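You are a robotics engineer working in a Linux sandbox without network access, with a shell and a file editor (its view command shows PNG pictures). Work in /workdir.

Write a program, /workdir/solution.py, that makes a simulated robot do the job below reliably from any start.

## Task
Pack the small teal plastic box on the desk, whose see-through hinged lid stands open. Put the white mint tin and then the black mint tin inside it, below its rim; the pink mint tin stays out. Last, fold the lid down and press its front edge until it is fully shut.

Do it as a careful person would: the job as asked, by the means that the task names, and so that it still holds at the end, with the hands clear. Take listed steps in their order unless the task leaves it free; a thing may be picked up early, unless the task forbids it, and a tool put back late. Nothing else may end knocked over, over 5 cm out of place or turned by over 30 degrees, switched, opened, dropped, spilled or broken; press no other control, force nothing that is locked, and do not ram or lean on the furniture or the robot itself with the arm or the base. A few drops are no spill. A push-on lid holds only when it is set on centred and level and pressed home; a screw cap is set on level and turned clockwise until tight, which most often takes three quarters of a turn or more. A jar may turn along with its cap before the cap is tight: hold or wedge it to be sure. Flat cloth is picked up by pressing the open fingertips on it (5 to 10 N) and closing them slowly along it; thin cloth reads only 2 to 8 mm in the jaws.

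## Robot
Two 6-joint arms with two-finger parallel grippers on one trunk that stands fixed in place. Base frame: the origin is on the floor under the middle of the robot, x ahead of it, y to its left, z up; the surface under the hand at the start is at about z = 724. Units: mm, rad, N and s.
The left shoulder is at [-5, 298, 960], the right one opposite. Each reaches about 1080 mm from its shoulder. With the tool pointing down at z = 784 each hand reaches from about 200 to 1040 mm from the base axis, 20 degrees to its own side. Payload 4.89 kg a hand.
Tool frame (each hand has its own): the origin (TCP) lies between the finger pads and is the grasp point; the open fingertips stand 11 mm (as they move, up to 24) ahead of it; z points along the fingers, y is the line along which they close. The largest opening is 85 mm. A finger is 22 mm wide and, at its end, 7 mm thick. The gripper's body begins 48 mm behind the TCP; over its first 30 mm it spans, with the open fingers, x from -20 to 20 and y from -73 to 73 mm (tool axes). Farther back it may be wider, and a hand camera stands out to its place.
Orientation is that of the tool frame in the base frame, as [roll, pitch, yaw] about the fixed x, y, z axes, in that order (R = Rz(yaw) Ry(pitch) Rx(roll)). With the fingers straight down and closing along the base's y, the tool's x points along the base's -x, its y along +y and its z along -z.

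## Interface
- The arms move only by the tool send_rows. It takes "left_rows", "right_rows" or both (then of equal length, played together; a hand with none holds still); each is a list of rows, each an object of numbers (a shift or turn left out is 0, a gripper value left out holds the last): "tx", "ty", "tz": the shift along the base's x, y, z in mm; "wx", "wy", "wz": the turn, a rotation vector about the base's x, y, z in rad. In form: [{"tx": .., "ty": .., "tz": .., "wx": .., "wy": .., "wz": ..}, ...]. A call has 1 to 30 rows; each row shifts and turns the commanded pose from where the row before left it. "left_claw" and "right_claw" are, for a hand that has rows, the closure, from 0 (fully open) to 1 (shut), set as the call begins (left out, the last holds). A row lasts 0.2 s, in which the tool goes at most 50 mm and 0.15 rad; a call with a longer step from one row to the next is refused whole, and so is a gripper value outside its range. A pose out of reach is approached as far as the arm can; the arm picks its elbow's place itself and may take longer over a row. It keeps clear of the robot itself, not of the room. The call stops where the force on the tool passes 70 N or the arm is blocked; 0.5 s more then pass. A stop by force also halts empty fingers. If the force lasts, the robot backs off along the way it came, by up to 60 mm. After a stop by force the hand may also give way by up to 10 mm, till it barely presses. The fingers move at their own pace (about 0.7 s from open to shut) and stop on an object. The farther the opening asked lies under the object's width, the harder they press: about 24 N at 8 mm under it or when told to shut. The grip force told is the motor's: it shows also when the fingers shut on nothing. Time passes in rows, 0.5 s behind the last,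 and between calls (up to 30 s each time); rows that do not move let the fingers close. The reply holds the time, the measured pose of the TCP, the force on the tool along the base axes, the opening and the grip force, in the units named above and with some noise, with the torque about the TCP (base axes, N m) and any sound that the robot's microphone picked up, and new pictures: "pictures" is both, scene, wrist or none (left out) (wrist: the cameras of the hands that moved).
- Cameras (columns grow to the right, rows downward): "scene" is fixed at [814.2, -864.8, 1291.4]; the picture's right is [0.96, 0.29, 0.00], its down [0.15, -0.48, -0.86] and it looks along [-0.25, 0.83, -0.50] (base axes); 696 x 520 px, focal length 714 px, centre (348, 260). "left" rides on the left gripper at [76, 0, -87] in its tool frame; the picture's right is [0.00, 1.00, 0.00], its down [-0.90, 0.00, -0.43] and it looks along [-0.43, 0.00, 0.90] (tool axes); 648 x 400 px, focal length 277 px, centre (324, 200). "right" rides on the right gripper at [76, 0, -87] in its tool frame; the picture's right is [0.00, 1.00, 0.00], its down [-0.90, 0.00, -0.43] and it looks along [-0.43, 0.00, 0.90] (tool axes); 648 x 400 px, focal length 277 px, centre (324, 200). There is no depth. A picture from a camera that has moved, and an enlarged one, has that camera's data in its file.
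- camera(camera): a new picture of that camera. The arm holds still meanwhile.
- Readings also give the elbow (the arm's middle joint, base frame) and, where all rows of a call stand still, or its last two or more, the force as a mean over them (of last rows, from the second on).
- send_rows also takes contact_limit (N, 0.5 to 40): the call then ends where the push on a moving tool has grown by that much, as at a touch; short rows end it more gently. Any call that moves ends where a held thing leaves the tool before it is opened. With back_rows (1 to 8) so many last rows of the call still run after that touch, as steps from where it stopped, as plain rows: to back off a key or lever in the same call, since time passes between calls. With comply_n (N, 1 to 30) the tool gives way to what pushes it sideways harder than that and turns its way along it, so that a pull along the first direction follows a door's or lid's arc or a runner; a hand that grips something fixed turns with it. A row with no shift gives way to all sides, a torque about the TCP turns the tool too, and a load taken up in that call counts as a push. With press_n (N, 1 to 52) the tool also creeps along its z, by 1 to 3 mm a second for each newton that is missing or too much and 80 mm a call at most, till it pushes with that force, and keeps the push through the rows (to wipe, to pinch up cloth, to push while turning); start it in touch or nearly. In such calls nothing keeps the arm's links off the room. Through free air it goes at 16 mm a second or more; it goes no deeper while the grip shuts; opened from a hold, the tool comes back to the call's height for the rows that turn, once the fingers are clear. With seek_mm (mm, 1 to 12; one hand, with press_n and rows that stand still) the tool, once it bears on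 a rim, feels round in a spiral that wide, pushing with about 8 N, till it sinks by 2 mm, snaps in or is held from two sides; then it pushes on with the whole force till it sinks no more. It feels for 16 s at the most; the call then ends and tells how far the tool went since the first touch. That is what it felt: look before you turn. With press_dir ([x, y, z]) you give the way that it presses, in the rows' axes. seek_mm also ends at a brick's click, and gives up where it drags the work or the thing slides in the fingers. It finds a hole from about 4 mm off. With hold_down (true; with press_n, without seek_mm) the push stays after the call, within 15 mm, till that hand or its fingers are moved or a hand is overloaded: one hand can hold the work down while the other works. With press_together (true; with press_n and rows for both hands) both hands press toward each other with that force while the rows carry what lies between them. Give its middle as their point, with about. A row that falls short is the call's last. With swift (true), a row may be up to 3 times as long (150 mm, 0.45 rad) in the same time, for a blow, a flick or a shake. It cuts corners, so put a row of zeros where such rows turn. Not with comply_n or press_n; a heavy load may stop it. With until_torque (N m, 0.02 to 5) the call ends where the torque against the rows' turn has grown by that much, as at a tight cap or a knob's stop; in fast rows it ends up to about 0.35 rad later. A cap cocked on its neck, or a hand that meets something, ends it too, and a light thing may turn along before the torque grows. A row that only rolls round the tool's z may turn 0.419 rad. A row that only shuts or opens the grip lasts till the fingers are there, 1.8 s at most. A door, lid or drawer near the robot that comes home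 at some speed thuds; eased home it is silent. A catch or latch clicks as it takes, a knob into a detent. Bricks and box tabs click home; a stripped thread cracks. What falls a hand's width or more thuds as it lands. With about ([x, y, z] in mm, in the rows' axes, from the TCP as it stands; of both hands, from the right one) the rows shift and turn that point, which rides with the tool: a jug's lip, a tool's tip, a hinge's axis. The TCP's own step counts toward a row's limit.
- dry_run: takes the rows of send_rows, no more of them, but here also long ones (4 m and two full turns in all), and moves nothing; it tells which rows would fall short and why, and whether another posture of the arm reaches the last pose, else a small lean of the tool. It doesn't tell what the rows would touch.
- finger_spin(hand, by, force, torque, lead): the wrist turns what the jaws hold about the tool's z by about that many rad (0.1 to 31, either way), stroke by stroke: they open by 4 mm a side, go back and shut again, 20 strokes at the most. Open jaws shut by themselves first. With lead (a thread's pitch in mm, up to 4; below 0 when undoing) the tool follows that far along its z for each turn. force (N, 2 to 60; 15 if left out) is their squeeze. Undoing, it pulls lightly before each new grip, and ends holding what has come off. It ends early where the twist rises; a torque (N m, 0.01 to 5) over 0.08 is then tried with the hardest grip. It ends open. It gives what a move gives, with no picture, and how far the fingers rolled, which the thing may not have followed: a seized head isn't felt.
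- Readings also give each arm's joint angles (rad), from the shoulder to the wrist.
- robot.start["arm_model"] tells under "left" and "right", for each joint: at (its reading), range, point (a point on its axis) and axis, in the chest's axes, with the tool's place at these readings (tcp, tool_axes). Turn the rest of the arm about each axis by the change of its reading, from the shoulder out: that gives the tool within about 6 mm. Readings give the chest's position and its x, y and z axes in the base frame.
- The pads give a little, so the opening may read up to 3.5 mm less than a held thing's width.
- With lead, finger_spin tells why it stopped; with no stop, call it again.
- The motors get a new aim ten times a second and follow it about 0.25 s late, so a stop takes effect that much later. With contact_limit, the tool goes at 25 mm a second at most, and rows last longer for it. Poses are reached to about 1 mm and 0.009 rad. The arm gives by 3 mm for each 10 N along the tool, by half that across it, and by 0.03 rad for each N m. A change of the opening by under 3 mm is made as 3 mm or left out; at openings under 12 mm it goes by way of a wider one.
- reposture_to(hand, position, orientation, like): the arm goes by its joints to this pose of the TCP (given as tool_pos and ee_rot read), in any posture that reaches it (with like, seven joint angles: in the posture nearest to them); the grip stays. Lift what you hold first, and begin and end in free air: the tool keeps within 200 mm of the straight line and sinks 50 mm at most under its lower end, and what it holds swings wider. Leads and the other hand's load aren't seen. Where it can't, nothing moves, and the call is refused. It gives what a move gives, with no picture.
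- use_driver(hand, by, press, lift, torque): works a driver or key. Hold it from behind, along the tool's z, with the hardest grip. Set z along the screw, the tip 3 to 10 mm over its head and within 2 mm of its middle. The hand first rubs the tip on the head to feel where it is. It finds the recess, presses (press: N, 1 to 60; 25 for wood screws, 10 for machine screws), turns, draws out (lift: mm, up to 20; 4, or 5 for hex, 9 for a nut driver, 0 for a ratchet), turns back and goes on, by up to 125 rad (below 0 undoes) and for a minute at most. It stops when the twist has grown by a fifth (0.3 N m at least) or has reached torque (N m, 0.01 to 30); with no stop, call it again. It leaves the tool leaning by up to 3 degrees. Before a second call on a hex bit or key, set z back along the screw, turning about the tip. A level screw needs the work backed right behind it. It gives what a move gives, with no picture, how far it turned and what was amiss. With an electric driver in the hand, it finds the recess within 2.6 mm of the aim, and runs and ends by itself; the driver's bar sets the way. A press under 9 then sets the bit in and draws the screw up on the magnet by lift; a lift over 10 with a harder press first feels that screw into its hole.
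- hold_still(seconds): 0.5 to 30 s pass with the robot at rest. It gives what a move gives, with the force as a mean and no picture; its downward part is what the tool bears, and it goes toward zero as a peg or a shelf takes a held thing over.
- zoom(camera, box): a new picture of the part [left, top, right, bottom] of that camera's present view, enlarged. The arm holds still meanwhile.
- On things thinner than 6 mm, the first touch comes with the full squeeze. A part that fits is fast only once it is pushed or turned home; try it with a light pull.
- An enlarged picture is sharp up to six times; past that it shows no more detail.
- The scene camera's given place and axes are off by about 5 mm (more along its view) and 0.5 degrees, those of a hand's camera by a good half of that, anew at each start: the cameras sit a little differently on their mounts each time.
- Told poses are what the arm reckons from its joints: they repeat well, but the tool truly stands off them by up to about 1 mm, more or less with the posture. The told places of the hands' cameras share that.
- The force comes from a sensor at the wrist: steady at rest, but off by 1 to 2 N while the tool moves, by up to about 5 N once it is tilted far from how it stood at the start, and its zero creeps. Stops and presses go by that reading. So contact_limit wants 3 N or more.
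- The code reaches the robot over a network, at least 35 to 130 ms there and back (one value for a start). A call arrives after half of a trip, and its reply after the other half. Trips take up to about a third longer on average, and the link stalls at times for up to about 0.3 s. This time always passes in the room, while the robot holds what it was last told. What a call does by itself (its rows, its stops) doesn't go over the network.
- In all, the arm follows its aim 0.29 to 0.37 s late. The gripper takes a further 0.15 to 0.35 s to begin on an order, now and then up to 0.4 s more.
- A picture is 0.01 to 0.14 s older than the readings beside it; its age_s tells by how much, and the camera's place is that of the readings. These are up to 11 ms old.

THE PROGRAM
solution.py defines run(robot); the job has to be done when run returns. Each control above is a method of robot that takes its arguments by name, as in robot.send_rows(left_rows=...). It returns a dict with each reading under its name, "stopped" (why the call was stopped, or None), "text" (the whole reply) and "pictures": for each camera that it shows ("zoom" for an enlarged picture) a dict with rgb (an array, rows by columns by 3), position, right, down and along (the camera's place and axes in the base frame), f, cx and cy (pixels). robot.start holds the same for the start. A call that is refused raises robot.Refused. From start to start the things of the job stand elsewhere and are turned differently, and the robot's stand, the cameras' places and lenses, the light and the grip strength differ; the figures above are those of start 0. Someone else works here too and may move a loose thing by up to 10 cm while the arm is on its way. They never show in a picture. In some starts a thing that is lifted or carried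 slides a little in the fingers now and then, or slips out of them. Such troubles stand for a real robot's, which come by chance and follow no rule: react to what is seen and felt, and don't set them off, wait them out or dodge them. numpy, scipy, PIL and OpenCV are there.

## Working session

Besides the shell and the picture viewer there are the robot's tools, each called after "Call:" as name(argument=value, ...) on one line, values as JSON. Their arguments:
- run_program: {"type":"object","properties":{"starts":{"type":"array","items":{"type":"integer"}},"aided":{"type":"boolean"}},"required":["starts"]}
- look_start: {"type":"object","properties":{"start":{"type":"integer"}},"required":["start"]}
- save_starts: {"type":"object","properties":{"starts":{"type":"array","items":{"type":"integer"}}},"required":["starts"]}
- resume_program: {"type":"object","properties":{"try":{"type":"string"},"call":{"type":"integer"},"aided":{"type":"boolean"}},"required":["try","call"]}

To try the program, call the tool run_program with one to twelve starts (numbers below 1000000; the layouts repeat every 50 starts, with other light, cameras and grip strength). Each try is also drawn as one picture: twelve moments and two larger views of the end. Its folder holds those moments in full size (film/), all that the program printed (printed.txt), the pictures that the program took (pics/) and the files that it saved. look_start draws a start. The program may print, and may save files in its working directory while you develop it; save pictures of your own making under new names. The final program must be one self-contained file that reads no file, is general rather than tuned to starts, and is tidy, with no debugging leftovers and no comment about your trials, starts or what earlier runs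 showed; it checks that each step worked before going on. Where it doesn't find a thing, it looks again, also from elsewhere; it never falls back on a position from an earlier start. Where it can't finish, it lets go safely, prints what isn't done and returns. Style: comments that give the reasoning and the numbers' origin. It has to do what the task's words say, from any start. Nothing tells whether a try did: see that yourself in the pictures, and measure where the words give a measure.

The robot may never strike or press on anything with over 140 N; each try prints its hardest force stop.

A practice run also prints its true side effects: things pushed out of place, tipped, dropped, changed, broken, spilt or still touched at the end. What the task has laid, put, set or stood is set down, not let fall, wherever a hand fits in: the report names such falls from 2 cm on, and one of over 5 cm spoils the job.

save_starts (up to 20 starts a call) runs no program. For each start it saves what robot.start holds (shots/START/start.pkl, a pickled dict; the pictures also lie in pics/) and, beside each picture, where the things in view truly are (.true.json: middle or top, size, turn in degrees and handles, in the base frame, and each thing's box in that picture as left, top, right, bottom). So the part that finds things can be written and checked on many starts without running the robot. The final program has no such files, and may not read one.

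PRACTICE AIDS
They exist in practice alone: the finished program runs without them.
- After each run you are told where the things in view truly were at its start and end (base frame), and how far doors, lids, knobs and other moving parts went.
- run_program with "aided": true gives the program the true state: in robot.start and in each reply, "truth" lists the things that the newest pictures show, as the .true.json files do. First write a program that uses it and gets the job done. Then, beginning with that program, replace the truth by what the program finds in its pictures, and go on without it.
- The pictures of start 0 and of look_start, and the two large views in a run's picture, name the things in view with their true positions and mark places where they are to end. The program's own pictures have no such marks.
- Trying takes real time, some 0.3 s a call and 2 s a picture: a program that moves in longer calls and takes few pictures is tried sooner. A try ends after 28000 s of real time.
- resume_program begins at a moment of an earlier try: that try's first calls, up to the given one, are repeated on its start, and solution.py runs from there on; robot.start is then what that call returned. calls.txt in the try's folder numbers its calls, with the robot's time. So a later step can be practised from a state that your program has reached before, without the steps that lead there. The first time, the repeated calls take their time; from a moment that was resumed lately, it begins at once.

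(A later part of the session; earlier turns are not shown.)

```bash
cd /workdir; cat > lay.py <<'E'
import json,pickle,glob
for s in range(40):
    th={}
    st=pickle.load(open(f'shots/{s}/start.pkl','rb'))
    seen=[]
    for c in ['scene','left','right']:
        for t in json.load(open(f'shots/{s}/pics/000_{c}.true.json'))['things']:
            k=(t['name'],tuple(t['centre']))
            th[k]=t
    print('---',s,'L',st['left_tool_pos'],'R',st['right_tool_pos'],'cam',st['pictures']['scene']['position'], st['pictures']['scene']['f'],st['pictures']['left']['f'],st['chest position'])
    for k,t in sorted(th.items()):
        if 'buttons box lid'==t['name']: print('   lid',t['pivot'],t['axis'],t['now'],t['handles'])
        elif 'tin' in t['name'] or 'buttons' in t['name']: print('  ',t['name'],t['centre'],t.get('size'),t.get('yaw'))
    print('    others:',[(t['name'],t['centre'][:2],t.get('foot_top_z',[0,0])[1]) for k,t in sorted(th.items()) if not('tin' in t['name'] or 'buttons' in t['name']) and 'size' in t])
E
python3 lay.py
```

```text
--- 0 L [560.4, 3.4, 1044.1] R [572.0, -486.1, 1055.1] cam [ 814.2 -864.8 1291.4] 714.3 277.1 [0.1, -0.1, 959.9]
   buttons box [674.0, -328.0, 745.0] [110.0, 75.0, 40.0] 14.0
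   lid [665.0, -292.0, 767.0] [-0.97, -0.25, 0.0] 100.0 [[661.0, -278.0, 849.0]]
   mint tin [690.0, -30.0, 732.0] [50.0, 70.0, 14.0] -54.0
   mint tin [784.0, -150.0, 732.0] [50.0, 70.0, 14.0] -148.0
   mint tin [820.0, 0.0, 732.0] [50.0, 70.0, 14.0] -160.0
    others: [('bottle cap', [760.0, -500.0], 891.0), ('cup lid', [660.0, 220.0], 903.0), ('drinking bottle', [760.0, -500.0], 888.0), ('hair clip', [750.0, -680.0], 731.0), ('small card box', [770.0, 250.0], 810.0), ('takeaway cup', [660.0, 220.0], 885.0)]
--- 1 L [559.6, -34.0, 1056.6] R [536.0, -585.6, 1040.4] cam [ 984.4  432.1 1692.7] 714.3 277.1 [0.1, -0.0, 960.0]
   buttons box [637.0, -379.0, 745.0] [110.0, 75.0, 40.0] 11.0
   lid [630.0, -342.0, 767.0] [-0.98, -0.19, 0.0] 100.0 [[627.0, -328.0, 849.0]]
   mint tin [678.0, -226.0, 732.0] [50.0, 70.0, 14.0] 19.0
   mint tin [770.0, -140.0, 732.0] [50.0, 70.0, 14.0] 56.0
   mint tin [820.0, 0.0, 732.0] [50.0, 70.0, 14.0] -160.0
    others: [('bottle cap', [760.0, -500.0], 891.0), ('cup lid', [660.0, 220.0], 903.0), ('drinking bottle', [760.0, -500.0], 888.0), ('takeaway cup', [660.0, 220.0], 885.0)]
--- 2 L [598.3, 80.9, 1059.2] R [624.8, -415.1, 981.1] cam [ 844.  -605.1 1533. ] 714.3 277.1 [-0.1, -0.1, 960.0]
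   buttons box [626.0, -240.0, 745.0] [110.0, 75.0, 40.0] -92.0
   lid [663.0, -241.0, 767.0] [0.03, 1.0, 0.0] 100.0 [[678.0, -242.0, 849.0]]
   mint tin [645.0, -29.0, 732.0] [50.0, 70.0, 14.0] -29.0
   mint tin [757.0, 1.0, 732.0] [50.0, 70.0, 14.0] 50.0
   mint tin [820.0, 100.0, 732.0] [50.0, 70.0, 14.0] -160.0
    others: [('bottle cap', [760.0, -400.0], 891.0), ('cup lid', [660.0, 320.0], 903.0), ('drinking bottle', [760.0, -400.0], 888.0), ('hair clip', [750.0, -580.0], 731.0), ('portable speaker', [930.0, -465.0], 783.0), ('small card box', [770.0, 350.0], 810.0), ('takeaway cup', [660.0, 320.0], 885.0)]
--- 3 L [550.0, 108.4, 1023.7] R [629.9, -506.8, 990.1] cam [ 830.5  407.7 1495. ] 567.8 277.1 [0.1, 0.1, 960.2]
   buttons box [701.0, -268.0, 745.0] [110.0, 75.0, 40.0] -96.0
   lid [738.0, -272.0, 767.0] [0.11, 0.99, 0.0] 100.0 [[753.0, -274.0, 849.0]]
   mint tin [704.0, 134.0, 732.0] [50.0, 70.0, 14.0] -103.0
   mint tin [789.0, -202.0, 732.0] [50.0, 70.0, 14.0] 176.0
   mint tin [870.0, 50.0, 732.0] [50.0, 70.0, 14.0] -160.0
    others: [('bottle cap', [810.0, -450.0], 891.0), ('cup lid', [710.0, 270.0], 903.0), ('drinking bottle', [810.0, -450.0], 888.0), ('hair clip', [800.0, -630.0], 731.0), ('portable speaker', [980.0, -515.0], 783.0), ('small card box', [820.0, 300.0], 810.0), ('takeaway cup', [710.0, 270.0], 885.0)]
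--- 4 L [621.8, 190.3, 1072.4] R [672.0, -336.9, 1041.0] cam [ 959.6  272.8 1544.5] 619.7 277.1 [0.1, 0.2, 959.9]
   buttons box [716.0, -59.0, 745.0] [110.0, 75.0, 40.0] -86.0
   lid [753.0, -57.0, 767.0] [-0.06, 1.0, 0.0] 100.0 [[768.0, -56.0, 849.0]]
   mint tin [639.0, 59.0, 732.0] [50.0, 70.0, 14.0] -50.0
   mint tin [703.0, 171.0, 732.0] [50.0, 70.0, 14.0] 74.0
   mint tin [820.0, 100.0, 732.0] [50.0, 70.0, 14.0] -160.0
    others: [('bottle cap', [760.0, -400.0], 891.0), ('computer mouse', [930.0, -200.0], 764.0), ('cup lid', [660.0, 320.0], 903.0), ('drinking bottle', [760.0, -400.0], 888.0), ('hair clip', [750.0, -580.0], 731.0), ('portable speaker', [930.0, -465.0], 783.0), ('small card box', [770.0, 350.0], 810.0), ('takeaway cup', [660.0, 320.0], 885.0)]
--- 5 L [545.1, 132.9, 1013.0] R [667.7, -402.3, 999.5] cam [ 929.3 -569.8 1411.7] 714.3 277.1 [-0.0, 0.1, 960.1]
   buttons box [648.0, -202.0, 745.0] [110.0, 75.0, 40.0] -106.0
   lid [684.0, -213.0, 767.0] [0.28, 0.96, 0.0] 100.0 [[698.0, -217.0, 849.0]]
   mint tin [615.0, -42.0, 732.0] [50.0, 70.0, 14.0] -7.0
   mint tin [748.0, -46.0, 732.0] [50.0, 70.0, 14.0] -103.0
   mint tin [820.0, 50.0, 732.0] [50.0, 70.0, 14.0] -160.0
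    others: [('bottle cap', [760.0, -450.0], 891.0), ('computer mouse', [930.0, -250.0], 764.0), ('cup lid', [660.0, 270.0], 903.0), ('drinking bottle', [760.0, -450.0], 888.0), ('hair clip', [750.0, -630.0], 731.0), ('portable speaker', [930.0, -515.0], 783.0), ('small card box', [770.0, 300.0], 810.0), ('takeaway cup', [660.0, 270.0], 885.0)]
--- 6 L [706.3, 352.3, 1007.4] R [581.1, -308.1, 1070.6] cam [ 882.3 -450.2 1502.6] 714.3 277.1 [0.1, -0.0, 960.1]
   buttons box [714.0, -83.0, 745.0] [110.0, 75.0, 40.0] -18.0
   lid [726.0, -48.0, 767.0] [-0.95, 0.31, 0.0] 100.0 [[730.0, -34.0, 849.0]]
   mint tin [629.0, 109.0, 732.0] [50.0, 70.0, 14.0] -6.0
   mint tin [716.0, 145.0, 732.0] [50.0, 70.0, 14.0] 37.0
   mint tin [820.0, 100.0, 732.0] [50.0, 70.0, 14.0] -160.0
    others: [('bottle cap', [760.0, -400.0], 891.0), ('cup lid', [660.0, 320.0], 903.0), ('desk lamp', [980.0, 335.0], 1100.0), ('drinking bottle', [760.0, -400.0], 888.0), ('paper roll', [735.0, 565.0], 700.0), ('small card box', [770.0, 350.0], 810.0), ('takeaway cup', [660.0, 320.0], 885.0)]
--- 7 L [527.6, 189.8, 1088.3] R [635.4, -383.4, 1065.0] cam [ 928.   373.4 1481.5] 559.8 277.1 [0.2, -0.0, 960.1]
   buttons box [741.0, -184.0, 745.0] [110.0, 75.0, 40.0] -105.0
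   lid [777.0, -194.0, 767.0] [0.26, 0.96, 0.0] 100.0 [[791.0, -198.0, 849.0]]
   mint tin [638.0, 21.0, 732.0] [50.0, 70.0, 14.0] -62.0
   mint tin [639.0, 175.0, 732.0] [50.0, 70.0, 14.0] 77.0
    others: [('bottle cap', [760.0, -400.0], 891.0), ('cup lid', [660.0, 320.0], 903.0), ('drinking bottle', [760.0, -400.0], 888.0), ('hair clip', [750.0, -580.0], 731.0), ('portable speaker', [930.0, -465.0], 783.0), ('small card box', [770.0, 350.0], 810.0), ('takeaway cup', [660.0, 320.0], 885.0)]
--- 8 L [536.6, 162.3, 1027.6] R [668.9, -294.2, 1062.4] cam [ 883.6  307.7 1543.5] 587.1 277.1 [0.1, -0.1, 959.9]
   buttons box [760.0, -160.0, 745.0] [110.0, 75.0, 40.0] -42.0
   lid [785.0, -133.0, 767.0] [-0.74, 0.67, 0.0] 100.0 [[795.0, -122.0, 849.0]]
   mint tin [631.0, 11.0, 732.0] [50.0, 70.0, 14.0] -126.0
   mint tin [723.0, 136.0, 732.0] [50.0, 70.0, 14.0] 18.0
   mint tin [820.0, 50.0, 732.0] [50.0, 70.0, 14.0] -160.0
    others: [('bottle cap', [760.0, -450.0], 891.0), ('computer mouse', [930.0, -250.0], 764.0), ('cup lid', [660.0, 270.0], 903.0), ('drinking bottle', [760.0, -450.0], 888.0), ('mouse mat', [940.0, -280.0], 728.0), ('small card box', [770.0, 300.0], 810.0), ('takeaway cup', [660.0, 270.0], 885.0)]
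--- 9 L [557.3, 58.0, 1044.8] R [462.5, -383.4, 1033.8] cam [ 707.4 -578.4 1531.1] 680.9 277.1 [-0.0, 0.2, 960.1]
   buttons box [709.0, -235.0, 745.0] [110.0, 75.0, 40.0] 175.0
   lid [706.0, -273.0, 767.0] [1.0, -0.08, 0.0] 100.0 [[705.0, -287.0, 849.0]]
   mint tin [626.0, 78.0, 732.0] [50.0, 70.0, 14.0] 25.0
   mint tin [671.0, -30.0, 732.0] [50.0, 70.0, 14.0] -89.0
   mint tin [820.0, 0.0, 732.0] [50.0, 70.0, 14.0] -160.0
    others: [('bottle cap', [760.0, -500.0], 891.0), ('cup lid', [660.0, 220.0], 903.0), ('drinking bottle', [760.0, -500.0], 888.0), ('small card box', [770.0, 250.0], 810.0), ('takeaway cup', [660.0, 220.0], 885.0)]
--- 10 L [541.6, 144.0, 1064.3] R [530.6, -370.9, 1049.9] cam [ 822.3  532.4 1327.9] 551.7 277.1 [0.0, 0.1, 960.0]
   buttons box [757.0, -249.0, 745.0] [110.0, 75.0, 40.0] -165.0
   lid [767.0, -285.0, 767.0] [0.97, 0.25, 0.0] 100.0 [[770.0, -299.0, 849.0]]
   mint tin [709.0, 114.0, 732.0] [50.0, 70.0, 14.0] 50.0
   mint tin [723.0, 27.0, 732.0] [50.0, 70.0, 14.0] 104.0
    others: [('bottle cap', [810.0, -450.0], 891.0), ('cup lid', [710.0, 270.0], 903.0), ('drinking bottle', [810.0, -450.0], 888.0), ('small card box', [820.0, 300.0], 810.0), ('takeaway cup', [710.0, 270.0], 885.0)]
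--- 11 L [543.9, 133.4, 1033.6] R [530.1, -307.1, 1084.9] cam [ 990.  -469.4 1448.5] 686.8 277.1 [-0.0, 0.1, 960.0]
   buttons box [737.0, -200.0, 745.0] [110.0, 75.0, 40.0] 88.0
   lid [700.0, -199.0, 767.0] [-0.03, -1.0, 0.0] 100.0 [[685.0, -198.0, 849.0]]
   mint tin [620.0, 14.0, 732.0] [50.0, 70.0, 14.0] 158.0
   mint tin [720.0, 90.0, 732.0] [50.0, 70.0, 14.0] -102.0
   mint tin [820.0, 50.0, 732.0] [50.0, 70.0, 14.0] -160.0
    others: [('bottle cap', [760.0, -450.0], 891.0), ('cup lid', [660.0, 270.0], 903.0), ('drinking bottle', [760.0, -450.0], 888.0), ('small card box', [770.0, 300.0], 810.0), ('takeaway cup', [660.0, 270.0], 885.0)]
--- 12 L [560.9, 243.3, 1056.7] R [584.8, -234.5, 981.1] cam [ 979.4  446.9 1417. ] 591.6 277.1 [-0.1, -0.0, 960.1]
   buttons box [732.0, -121.0, 745.0] [110.0, 75.0, 40.0] -158.0
   lid [746.0, -156.0, 767.0] [0.93, 0.38, 0.0] 100.0 [[752.0, -169.0, 849.0]]
   mint tin [693.0, 190.0, 732.0] [50.0, 70.0, 14.0] 29.0
   mint tin [804.0, -9.0, 732.0] [50.0, 70.0, 14.0] 27.0
    others: [('bottle cap', [810.0, -400.0], 891.0), ('cup lid', [710.0, 320.0], 903.0), ('drinking bottle', [810.0, -400.0], 888.0), ('small card box', [820.0, 350.0], 810.0), ('takeaway cup', [710.0, 320.0], 885.0)]
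--- 13 L [596.2, 114.3, 1070.7] R [520.5, -402.0, 1020.6] cam [ 956.  -711.1 1278.5] 622.9 277.1 [0.2, 0.0, 960.0]
   buttons box [770.0, -315.0, 745.0] [110.0, 75.0, 40.0] 97.0
   lid [733.0, -320.0, 767.0] [0.13, -0.99, 0.0] 100.0 [[719.0, -322.0, 849.0]]
   mint tin [668.0, -18.0, 732.0] [50.0, 70.0, 14.0] 37.0
   mint tin [793.0, -178.0, 732.0] [50.0, 70.0, 14.0] 166.0
   mint tin [820.0, 50.0, 732.0] [50.0, 70.0, 14.0] -160.0
    others: [('bottle cap', [760.0, -450.0], 891.0), ('cup lid', [660.0, 270.0], 903.0), ('drinking bottle', [760.0, -450.0], 888.0), ('small card box', [770.0, 300.0], 810.0), ('takeaway cup', [660.0, 270.0], 885.0)]
--- 14 L [662.9, 232.2, 1013.8] R [648.1, -360.5, 1060.4] cam [ 974.6 -412.3 1504.2] 679.0 277.1 [0.1, 0.2, 960.0]
   buttons box [647.0, -58.0, 745.0] [110.0, 75.0, 40.0] -19.0
   lid [659.0, -23.0, 767.0] [-0.95, 0.32, 0.0] 100.0 [[663.0, -9.0, 849.0]]
   mint tin [705.0, 111.0, 732.0] [50.0, 70.0, 14.0] -124.0
   mint tin [773.0, -146.0, 732.0] [50.0, 70.0, 14.0] 73.0
   mint tin [820.0, 50.0, 732.0] [50.0, 70.0, 14.0] -160.0
    others: [('bottle cap', [760.0, -450.0], 891.0), ('cup lid', [660.0, 270.0], 903.0), ('desk lamp', [980.0, 285.0], 1100.0), ('drinking bottle', [760.0, -450.0], 888.0), ('laptop', [987.0, 10.0], 854.0), ('laptop stand', [979.0, 10.0], 853.0), ('small card box', [770.0, 300.0], 810.0), ('takeaway cup', [660.0, 270.0], 885.0)]
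--- 15 L [547.4, 119.0, 1018.7] R [491.4, -424.5, 1010.5] cam [ 803.2  476.2 1320.8] 602.0 277.1 [-0.1, 0.1, 959.8]
   buttons box [696.0, -241.0, 745.0] [110.0, 75.0, 40.0] -62.0
   lid [729.0, -223.0, 767.0] [-0.47, 0.88, 0.0] 100.0 [[742.0, -217.0, 849.0]]
   mint tin [739.0, 31.0, 732.0] [50.0, 70.0, 14.0] 164.0
   mint tin [816.0, -168.0, 732.0] [50.0, 70.0, 14.0] 153.0
   mint tin [870.0, 0.0, 732.0] [50.0, 70.0, 14.0] -160.0
    others: [('bottle cap', [810.0, -500.0], 891.0), ('cup lid', [710.0, 220.0], 903.0), ('drinking bottle', [810.0, -500.0], 888.0), ('small card box', [820.0, 250.0], 810.0), ('takeaway cup', [710.0, 220.0], 885.0)]
--- 16 L [549.5, 111.9, 1081.2] R [636.0, -415.8, 1081.4] cam [ 913.9 -637.3 1466.6] 699.5 277.1 [0.1, 0.1, 960.0]
   buttons box [779.0, -178.0, 745.0] [110.0, 75.0, 40.0] 103.0
   lid [742.0, -187.0, 767.0] [0.23, -0.97, 0.0] 100.0 [[728.0, -190.0, 849.0]]
   mint tin [631.0, 186.0, 732.0] [50.0, 70.0, 14.0] -124.0
   mint tin [762.0, -51.0, 732.0] [50.0, 70.0, 14.0] -9.0
   mint tin [820.0, 100.0, 732.0] [50.0, 70.0, 14.0] -160.0
    others: [('bottle cap', [760.0, -400.0], 891.0), ('cup lid', [660.0, 320.0], 903.0), ('drinking bottle', [760.0, -400.0], 888.0), ('hair clip', [750.0, -580.0], 731.0), ('portable speaker', [930.0, -465.0], 783.0), ('takeaway cup', [660.0, 320.0], 885.0)]
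--- 17 L [550.4, 101.7, 1004.2] R [550.3, -348.7, 1004.9] cam [1003.8  241.6 1445.6] 693.1 277.1 [0.2, 0.1, 960.1]
   buttons box [716.0, -268.0, 745.0] [110.0, 75.0, 40.0] 17.0
   lid [705.0, -232.0, 767.0] [-0.96, -0.28, 0.0] 100.0 [[701.0, -218.0, 849.0]]
   mint tin [623.0, 74.0, 732.0] [50.0, 70.0, 14.0] 98.0
   mint tin [706.0, -42.0, 732.0] [50.0, 70.0, 14.0] 99.0
   mint tin [820.0, 50.0, 732.0] [50.0, 70.0, 14.0] -160.0
    others: [('bottle cap', [760.0, -450.0], 891.0), ('cup lid', [660.0, 270.0], 903.0), ('drinking bottle', [760.0, -450.0], 888.0), ('hair clip', [750.0, -630.0], 731.0), ('takeaway cup', [660.0, 270.0], 885.0)]
--- 18 L [556.9, 65.3, 1036.1] R [456.6, -473.3, 1009.4] cam [ 859.6 -846.2 1299.4] 692.0 277.1 [-0.1, -0.2, 960.1]
   buttons box [724.0, -365.0, 745.0] [110.0, 75.0, 40.0] 20.0
   lid [711.0, -330.0, 767.0] [-0.94, -0.34, 0.0] 100.0 [[707.0, -316.0, 849.0]]
   mint tin [695.0, 35.0, 732.0] [50.0, 70.0, 14.0] 52.0
   mint tin [775.0, -70.0, 732.0] [50.0, 70.0, 14.0] -160.0
   mint tin [870.0, 0.0, 732.0] [50.0, 70.0, 14.0] -160.0
    others: [('bottle cap', [810.0, -500.0], 891.0), ('cup lid', [710.0, 220.0], 903.0), ('drinking bottle', [810.0, -500.0], 888.0), ('small card box', [820.0, 250.0], 810.0), ('takeaway cup', [710.0, 220.0], 885.0)]
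--- 19 L [557.0, 58.9, 1051.5] R [554.1, -408.1, 1035.0] cam [ 967.8  355.5 1359.3] 637.0 277.1 [0.1, 0.0, 959.9]
   buttons box [724.0, -235.0, 745.0] [110.0, 75.0, 40.0] 44.0
   lid [698.0, -208.0, 767.0] [-0.72, -0.69, 0.0] 100.0 [[688.0, -198.0, 849.0]]
   mint tin [648.0, 49.0, 732.0] [50.0, 70.0, 14.0] -89.0
   mint tin [735.0, -47.0, 732.0] [50.0, 70.0, 14.0] 24.0
   mint tin [820.0, 0.0, 732.0] [50.0, 70.0, 14.0] -160.0
    others: [('bottle cap', [760.0, -500.0], 891.0), ('cup lid', [660.0, 220.0], 903.0), ('drinking bottle', [760.0, -500.0], 888.0), ('small card box', [770.0, 250.0], 810.0), ('takeaway cup', [660.0, 220.0], 885.0)]
--- 20 L [548.9, 113.2, 984.9] R [534.4, -501.6, 1005.1] cam [1022.1  209.2 1574.1] 599.8 277.1 [-0.2, -0.1, 960.0]
   buttons box [786.0, -317.0, 745.0] [110.0, 75.0, 40.0] 90.0
   lid [748.0, -317.0, 767.0] [0.0, -1.0, 0.0] 100.0 [[734.0, -317.0, 849.0]]
   mint tin [715.0, 120.0, 732.0] [50.0, 70.0, 14.0] -95.0
   mint tin [773.0, -195.0, 732.0] [50.0, 70.0, 14.0] 96.0
   mint tin [820.0, 50.0, 732.0] [50.0, 70.0, 14.0] -160.0
    others: [('bottle cap', [760.0, -450.0], 891.0), ('cup lid', [660.0, 270.0], 903.0), ('drinking bottle', [760.0, -450.0], 888.0), ('hair clip', [750.0, -630.0], 731.0), ('small card box', [770.0, 300.0], 810.0), ('takeaway cup', [660.0, 270.0], 885.0)]
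--- 21 L [626.9, 163.5, 989.7] R [541.5, -319.7, 1062.1] cam [ 993.9  271.4 1479.7] 590.5 277.1 [-0.0, 0.1, 959.9]
   buttons box [714.0, -169.0, 745.0] [110.0, 75.0, 40.0] -135.0
   lid [741.0, -195.0, 767.0] [0.71, 0.71, 0.0] 100.0 [[751.0, -206.0, 849.0]]
   mint tin [635.0, 33.0, 732.0] [50.0, 70.0, 14.0] 126.0
   mint tin [664.0, 138.0, 732.0] [50.0, 70.0, 14.0] -38.0
   mint tin [820.0, 100.0, 732.0] [50.0, 70.0, 14.0] -160.0
    others: [('bottle cap', [760.0, -400.0], 891.0), ('cup lid', [660.0, 320.0], 903.0), ('drinking bottle', [760.0, -400.0], 888.0), ('laptop', [987.0, 60.0], 854.0), ('laptop stand', [979.0, 60.0], 853.0), ('small card box', [770.0, 350.0], 810.0), ('takeaway cup', [660.0, 320.0], 885.0)]
--- 22 L [551.7, 99.5, 985.1] R [598.9, -366.5, 999.5] cam [ 152.1 -668.1 1300.7] 714.3 277.1 [-0.0, -0.0, 960.2]
   buttons box [656.0, -205.0, 745.0] [110.0, 75.0, 40.0] 88.0
   lid [619.0, -204.0, 767.0] [-0.03, -1.0, 0.0] 100.0 [[604.0, -204.0, 849.0]]
   mint tin [692.0, 101.0, 732.0] [50.0, 70.0, 14.0] 125.0
   mint tin [738.0, -240.0, 732.0] [50.0, 70.0, 14.0] -177.0
   mint tin [820.0, 50.0, 732.0] [50.0, 70.0, 14.0] -160.0
    others: [('bottle cap', [760.0, -450.0], 891.0), ('computer mouse', [930.0, -250.0], 764.0), ('cup lid', [660.0, 270.0], 903.0), ('drinking bottle', [760.0, -450.0], 888.0), ('hair clip', [750.0, -630.0], 731.0), ('mouse mat', [940.0, -280.0], 728.0), ('portable speaker', [930.0, -515.0], 783.0), ('small card box', [770.0, 300.0], 810.0), ('takeaway cup', [660.0, 270.0], 885.0)]
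--- 23 L [539.0, 152.6, 1002.6] R [533.9, -292.4, 997.3] cam [ 970.8  310.2 1534.5] 563.9 277.1 [0.1, 0.1, 960.0]
   buttons box [816.0, -270.0, 745.0] [110.0, 75.0, 40.0] 173.0
   lid [811.0, -307.0, 767.0] [0.99, -0.12, 0.0] 100.0 [[810.0, -322.0, 849.0]]
   mint tin [774.0, -16.0, 732.0] [50.0, 70.0, 14.0] -148.0
   mint tin [779.0, 135.0, 732.0] [50.0, 70.0, 14.0] 90.0
   mint tin [870.0, 100.0, 732.0] [50.0, 70.0, 14.0] -160.0
    others: [('bottle cap', [810.0, -400.0], 891.0), ('cup lid', [710.0, 320.0], 903.0), ('drinking bottle', [810.0, -400.0], 888.0), ('small card box', [820.0, 350.0], 810.0), ('takeaway cup', [710.0, 320.0], 885.0)]
--- 24 L [551.7, 97.8, 1073.4] R [602.6, -452.6, 1054.1] cam [ 724.   444.3 1483.2] 549.1 277.1 [-0.1, -0.1, 960.1]
   buttons box [734.0, -254.0, 745.0] [110.0, 75.0, 40.0] 145.0
   lid [712.0, -285.0, 767.0] [0.82, -0.57, 0.0] 100.0 [[704.0, -297.0, 849.0]]
   mint tin [655.0, 126.0, 732.0] [50.0, 70.0, 14.0] -127.0
   mint tin [675.0, -52.0, 732.0] [50.0, 70.0, 14.0] -163.0
   mint tin [820.0, 50.0, 732.0] [50.0, 70.0, 14.0] -160.0
    others: [('bottle cap', [760.0, -450.0], 891.0), ('cup lid', [660.0, 270.0], 903.0), ('drinking bottle', [760.0, -450.0], 888.0), ('portable speaker', [930.0, -515.0], 783.0), ('small card box', [770.0, 300.0], 810.0), ('takeaway cup', [660.0, 270.0], 885.0)]
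--- 25 L [550.1, 106.2, 1000.8] R [500.1, -441.8, 1063.2] cam [ 829.6 -659.  1492.3] 669.8 277.1 [-0.0, -0.1, 959.9]
   buttons box [695.0, -296.0, 745.0] [110.0, 75.0, 40.0] -47.0
   lid [722.0, -270.0, 767.0] [-0.68, 0.73, 0.0] 100.0 [[733.0, -261.0, 849.0]]
   mint tin [616.0, -107.0, 732.0] [50.0, 70.0, 14.0] -14.0
   mint tin [697.0, 110.0, 732.0] [50.0, 70.0, 14.0] 116.0
   mint tin [820.0, 50.0, 732.0] [50.0, 70.0, 14.0] -160.0
    others: [('bottle cap', [760.0, -450.0], 891.0), ('cup lid', [660.0, 270.0], 903.0), ('drinking bottle', [760.0, -450.0], 888.0), ('small card box', [770.0, 300.0], 810.0), ('takeaway cup', [660.0, 270.0], 885.0)]
--- 26 L [644.7, 50.9, 980.7] R [457.1, -394.8, 995.5] cam [ 966.2 -935.8 1637.2] 714.3 277.1 [-0.1, 0.2, 959.9]
   buttons box [667.0, -265.0, 745.0] [110.0, 75.0, 40.0] 21.0
   lid [654.0, -230.0, 767.0] [-0.94, -0.35, 0.0] 100.0 [[649.0, -216.0, 849.0]]
   mint tin [650.0, 23.0, 732.0] [50.0, 70.0, 14.0] -14.0
   mint tin [784.0, -74.0, 732.0] [50.0, 70.0, 14.0] 87.0
   mint tin [820.0, 50.0, 732.0] [50.0, 70.0, 14.0] -160.0
    others: [('bottle cap', [760.0, -450.0], 891.0), ('cup lid', [660.0, 270.0], 903.0), ('drinking bottle', [760.0, -450.0], 888.0), ('laptop', [987.0, 10.0], 854.0), ('laptop stand', [979.0, 10.0], 853.0), ('small card box', [770.0, 300.0], 810.0), ('takeaway cup', [660.0, 270.0], 885.0)]
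--- 27 L [557.5, 59.8, 1057.1] R [610.9, -529.1, 1028.6] cam [1014.6  343.9 1406.8] 659.7 277.1 [-0.1, -0.2, 960.1]
   buttons box [758.0, -293.0, 745.0] [110.0, 75.0, 40.0] 94.0
   lid [720.0, -296.0, 767.0] [0.08, -1.0, 0.0] 100.0 [[706.0, -297.0, 849.0]]
   mint tin [627.0, 71.0, 732.0] [50.0, 70.0, 14.0] 96.0
   mint tin [662.0, -90.0, 732.0] [50.0, 70.0, 14.0] -9.0
   mint tin [820.0, 50.0, 732.0] [50.0, 70.0, 14.0] -160.0
    others: [('bottle cap', [760.0, -450.0], 891.0), ('cup lid', [660.0, 270.0], 903.0), ('drinking bottle', [760.0, -450.0], 888.0), ('hair clip', [750.0, -630.0], 731.0), ('portable speaker', [930.0, -515.0], 783.0), ('small card box', [770.0, 300.0], 810.0), ('takeaway cup', [660.0, 270.0], 885.0)]
--- 28 L [557.9, 52.4, 1057.5] R [502.4, -480.7, 1077.4] cam [ 688.9 -785.7 1444.3] 666.1 277.1 [-0.0, -0.0, 960.0]
   buttons box [752.0, -351.0, 745.0] [110.0, 75.0, 40.0] 66.0
   lid [718.0, -336.0, 767.0] [-0.4, -0.92, 0.0] 100.0 [[704.0, -330.0, 849.0]]
   mint tin [671.0, -99.0, 732.0] [50.0, 70.0, 14.0] 101.0
   mint tin [737.0, 25.0, 732.0] [50.0, 70.0, 14.0] -162.0
   mint tin [820.0, 0.0, 732.0] [50.0, 70.0, 14.0] -160.0
    others: [('bottle cap', [760.0, -500.0], 891.0), ('cup lid', [660.0, 220.0], 903.0), ('drinking bottle', [760.0, -500.0], 888.0), ('small card box', [770.0, 250.0], 810.0), ('takeaway cup', [660.0, 220.0], 885.0)]
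--- 29 L [560.0, 2.2, 1083.4] R [452.2, -497.3, 1004.6] cam [ 501.3 -755.4 1494.4] 714.3 277.1 [-0.1, 0.0, 959.9]
   buttons box [722.0, -329.0, 745.0] [110.0, 75.0, 40.0] 31.0
   lid [702.0, -297.0, 767.0] [-0.85, -0.52, 0.0] 100.0 [[695.0, -285.0, 849.0]]
   mint tin [633.0, -15.0, 732.0] [50.0, 70.0, 14.0] 161.0
   mint tin [681.0, -198.0, 732.0] [50.0, 70.0, 14.0] 46.0
   mint tin [820.0, 0.0, 732.0] [50.0, 70.0, 14.0] -160.0
    others: [('bottle cap', [760.0, -500.0], 891.0), ('cup lid', [660.0, 220.0], 903.0), ('drinking bottle', [760.0, -500.0], 888.0), ('takeaway cup', [660.0, 220.0], 885.0)]
--- 30 L [541.7, 143.8, 1069.6] R [616.9, -421.5, 1012.2] cam [ 865.6  320.5 1516.5] 570.3 277.1 [-0.2, -0.1, 960.0]
   buttons box [696.0, -270.0, 745.0] [110.0, 75.0, 40.0] 93.0
   lid [659.0, -272.0, 767.0] [0.06, -1.0, 0.0] 100.0 [[644.0, -273.0, 849.0]]
   mint tin [653.0, 124.0, 732.0] [50.0, 70.0, 14.0] -166.0
   mint tin [716.0, -29.0, 732.0] [50.0, 70.0, 14.0] 168.0
   mint tin [820.0, 100.0, 732.0] [50.0, 70.0, 14.0] -160.0
    others: [('bottle cap', [760.0, -400.0], 891.0), ('cup lid', [660.0, 320.0], 903.0), ('drinking bottle', [760.0, -400.0], 888.0), ('hair clip', [750.0, -580.0], 731.0), ('portable speaker', [930.0, -465.0], 783.0), ('small card box', [770.0, 350.0], 810.0), ('takeaway cup', [660.0, 320.0], 885.0)]
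--- 31 L [551.3, 101.5, 991.8] R [562.8, -382.3, 1066.3] cam [ 797.5 -789.2 1307.2] 714.3 277.1 [-0.1, 0.0, 960.3]
   buttons box [791.0, -180.0, 745.0] [110.0, 75.0, 40.0] 93.0
   lid [753.0, -182.0, 767.0] [0.05, -1.0, 0.0] 100.0 [[739.0, -183.0, 849.0]]
   mint tin [644.0, 80.0, 732.0] [50.0, 70.0, 14.0] 70.0
   mint tin [694.0, -201.0, 732.0] [50.0, 70.0, 14.0] 75.0
   mint tin [820.0, 50.0, 732.0] [50.0, 70.0, 14.0] -160.0
    others: [('bottle cap', [760.0, -450.0], 891.0), ('cup lid', [660.0, 270.0], 903.0), ('drinking bottle', [760.0, -450.0], 888.0), ('small card box', [770.0, 300.0], 810.0), ('takeaway cup', [660.0, 270.0], 885.0)]
--- 32 L [552.7, 94.8, 995.4] R [631.8, -392.6, 1068.0] cam [ 932.4 -736.2 1768.7] 714.3 277.1 [0.0, -0.0, 960.0]
   buttons box [761.0, -196.0, 745.0] [110.0, 75.0, 40.0] -159.0
   lid [774.0, -231.0, 767.0] [0.93, 0.35, 0.0] 100.0 [[779.0, -245.0, 849.0]]
   mint tin [634.0, -233.0, 732.0] [50.0, 70.0, 14.0] -143.0
   mint tin [708.0, -11.0, 732.0] [50.0, 70.0, 14.0] -109.0
   mint tin [820.0, 50.0, 732.0] [50.0, 70.0, 14.0] -160.0
    others: [('bottle cap', [760.0, -450.0], 891.0), ('cup lid', [660.0, 270.0], 903.0), ('drinking bottle', [760.0, -450.0], 888.0), ('hair clip', [750.0, -630.0], 731.0), ('portable speaker', [930.0, -515.0], 783.0), ('small card box', [770.0, 300.0], 810.0), ('takeaway cup', [660.0, 270.0], 885.0)]
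--- 33 L [553.8, 86.3, 1046.0] R [626.1, -393.5, 1055.8] cam [ 905.   692.7 1676.4] 714.3 277.1 [-0.2, 0.1, 960.0]
   buttons box [718.0, -257.0, 745.0] [110.0, 75.0, 40.0] 34.0
   lid [697.0, -226.0, 767.0] [-0.83, -0.56, 0.0] 100.0 [[689.0, -214.0, 849.0]]
   mint tin [627.0, 127.0, 732.0] [50.0, 70.0, 14.0] 87.0
   mint tin [691.0, -42.0, 732.0] [50.0, 70.0, 14.0] 115.0
   mint tin [820.0, 50.0, 732.0] [50.0, 70.0, 14.0] -160.0
    others: [('bottle cap', [760.0, -450.0], 891.0), ('cup lid', [660.0, 270.0], 903.0), ('drinking bottle', [760.0, -450.0], 888.0), ('hair clip', [750.0, -630.0], 731.0), ('portable speaker', [930.0, -515.0], 783.0), ('small card box', [770.0, 300.0], 810.0), ('takeaway cup', [660.0, 270.0], 885.0)]
--- 34 L [525.0, 197.5, 1027.9] R [651.9, -307.3, 1057.2] cam [ 922.   449.2 1346.2] 610.8 277.1 [0.0, -0.2, 960.1]
   buttons box [640.0, -66.0, 745.0] [110.0, 75.0, 40.0] 101.0
   lid [603.0, -74.0, 767.0] [0.2, -0.98, 0.0] 100.0 [[589.0, -77.0, 849.0]]
   mint tin [684.0, 98.0, 732.0] [50.0, 70.0, 14.0] -103.0
   mint tin [786.0, -106.0, 732.0] [50.0, 70.0, 14.0] -100.0
   mint tin [820.0, 100.0, 732.0] [50.0, 70.0, 14.0] -160.0
    others: [('bottle cap', [760.0, -400.0], 891.0), ('computer mouse', [930.0, -200.0], 764.0), ('cup lid', [660.0, 320.0], 903.0), ('drinking bottle', [760.0, -400.0], 888.0), ('hair clip', [750.0, -580.0], 731.0), ('mouse mat', [940.0, -230.0], 728.0), ('portable speaker', [930.0, -465.0], 783.0), ('small card box', [770.0, 350.0], 810.0), ('takeaway cup', [660.0, 320.0], 885.0)]
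--- 35 L [554.8, 79.0, 998.1] R [531.0, -377.5, 1075.1] cam [ 861.1  439.1 1306. ] 624.4 277.1 [-0.1, 0.1, 959.9]
   buttons box [695.0, -215.0, 745.0] [110.0, 75.0, 40.0] 81.0
   lid [658.0, -210.0, 767.0] [-0.15, -0.99, 0.0] 100.0 [[644.0, -207.0, 849.0]]
   mint tin [653.0, -31.0, 732.0] [50.0, 70.0, 14.0] 96.0
   mint tin [790.0, -79.0, 732.0] [50.0, 70.0, 14.0] 143.0
   mint tin [820.0, 50.0, 732.0] [50.0, 70.0, 14.0] -160.0
    others: [('bottle cap', [760.0, -450.0], 891.0), ('cup lid', [660.0, 270.0], 903.0), ('drinking bottle', [760.0, -450.0], 888.0), ('small card box', [770.0, 300.0], 810.0), ('takeaway cup', [660.0, 270.0], 885.0)]
--- 36 L [571.5, 155.5, 1027.9] R [608.6, -322.9, 1061.5] cam [ 207.3 -596.8 1301.7] 714.3 277.1 [0.0, 0.2, 960.0]
   buttons box [758.0, -111.0, 745.0] [110.0, 75.0, 40.0] -90.0
   lid [795.0, -111.0, 767.0] [-0.01, 1.0, 0.0] 100.0 [[810.0, -111.0, 849.0]]
   mint tin [696.0, 188.0, 732.0] [50.0, 70.0, 14.0] 63.0
   mint tin [724.0, 61.0, 732.0] [50.0, 70.0, 14.0] 83.0
   mint tin [870.0, 100.0, 732.0] [50.0, 70.0, 14.0] -160.0
    others: [('bottle cap', [810.0, -400.0], 891.0), ('cup lid', [710.0, 320.0], 903.0), ('drinking bottle', [810.0, -400.0], 888.0), ('small card box', [820.0, 350.0], 810.0), ('takeaway cup', [710.0, 320.0], 885.0)]
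--- 37 L [558.9, 43.1, 1080.8] R [526.5, -440.0, 1004.5] cam [ 923.4 -479.5 1574. ] 633.6 277.1 [0.2, -0.1, 960.0]
   buttons box [718.0, -330.0, 745.0] [110.0, 75.0, 40.0] 140.0
   lid [694.0, -359.0, 767.0] [0.77, -0.64, 0.0] 100.0 [[685.0, -370.0, 849.0]]
   mint tin [702.0, 127.0, 732.0] [50.0, 70.0, 14.0] -107.0
   mint tin [724.0, 6.0, 732.0] [50.0, 70.0, 14.0] 86.0
   mint tin [820.0, 50.0, 732.0] [50.0, 70.0, 14.0] -160.0
    others: [('bottle cap', [760.0, -450.0], 891.0), ('cup lid', [660.0, 270.0], 903.0), ('drinking bottle', [760.0, -450.0], 888.0), ('takeaway cup', [660.0, 270.0], 885.0)]
--- 38 L [542.8, 140.9, 1084.2] R [649.7, -367.3, 986.3] cam [ 775.4  420.5 1405.6] 617.4 277.1 [0.0, -0.1, 960.1]
   buttons box [689.0, -221.0, 745.0] [110.0, 75.0, 40.0] -156.0
   lid [704.0, -255.0, 767.0] [0.91, 0.41, 0.0] 100.0 [[710.0, -268.0, 849.0]]
   mint tin [622.0, 20.0, 732.0] [50.0, 70.0, 14.0] 4.0
   mint tin [729.0, 8.0, 732.0] [50.0, 70.0, 14.0] 12.0
    others: [('bottle cap', [760.0, -450.0], 891.0), ('computer mouse', [930.0, -250.0], 764.0), ('cup lid', [660.0, 270.0], 903.0), ('drinking bottle', [760.0, -450.0], 888.0), ('hair clip', [750.0, -630.0], 731.0), ('mouse mat', [940.0, -280.0], 728.0), ('portable speaker', [930.0, -515.0], 783.0), ('small card box', [770.0, 300.0], 810.0), ('takeaway cup', [660.0, 270.0], 885.0)]
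--- 39 L [551.8, 97.0, 1015.5] R [483.4, -396.7, 1020.9] cam [ 710.2  525.5 1299.4] 680.6 277.1 [-0.2, -0.2, 959.9]
   buttons box [736.0, -336.0, 745.0] [110.0, 75.0, 40.0] -150.0
   lid [755.0, -368.0, 767.0] [0.87, 0.5, 0.0] 100.0 [[762.0, -381.0, 849.0]]
   mint tin [828.0, -43.0, 732.0] [50.0, 70.0, 14.0] -96.0
   mint tin [840.0, -141.0, 732.0] [50.0, 70.0, 14.0] -29.0
   mint tin [870.0, 50.0, 732.0] [50.0, 70.0, 14.0] -160.0
    others: [('bottle cap', [810.0, -450.0], 891.0), ('cup lid', [710.0, 270.0], 903.0), ('drinking bottle', [810.0, -450.0], 888.0), ('small card box', [820.0, 300.0], 810.0), ('takeaway cup', [710.0, 270.0], 885.0)]
```

```bash
cd /workdir; mkdir -p tmp; cat > mont.py <<'E'
import pickle,sys,numpy as np,cv2
def sheet(starts,name):
    rows=[]
    for s in starts:
        st=pickle.load(open(f'shots/{s}/start.pkl','rb'))
        ims=[]
        for c in ['scene','right','left']:
            im=st['pictures'][c]['rgb']
            h=400; im=cv2.resize(im,(int(im.shape[1]*h/im.shape[0]),h),interpolation=cv2.INTER_AREA)
            ims.append(im)
        r=np.ascontiguousarray(np.hstack(ims)); cv2.putText(r,str(s),(5,25),0,1,(255,255,0),2)
        rows.append(r)
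    cv2.imwrite(name,np.vstack(rows)[:,:,::-1])
for i in range(0,40,4): sheet(range(i,i+4),f'tmp/sheet{i}.png')
E
python3 mont.py
```

```text
(no output)
```

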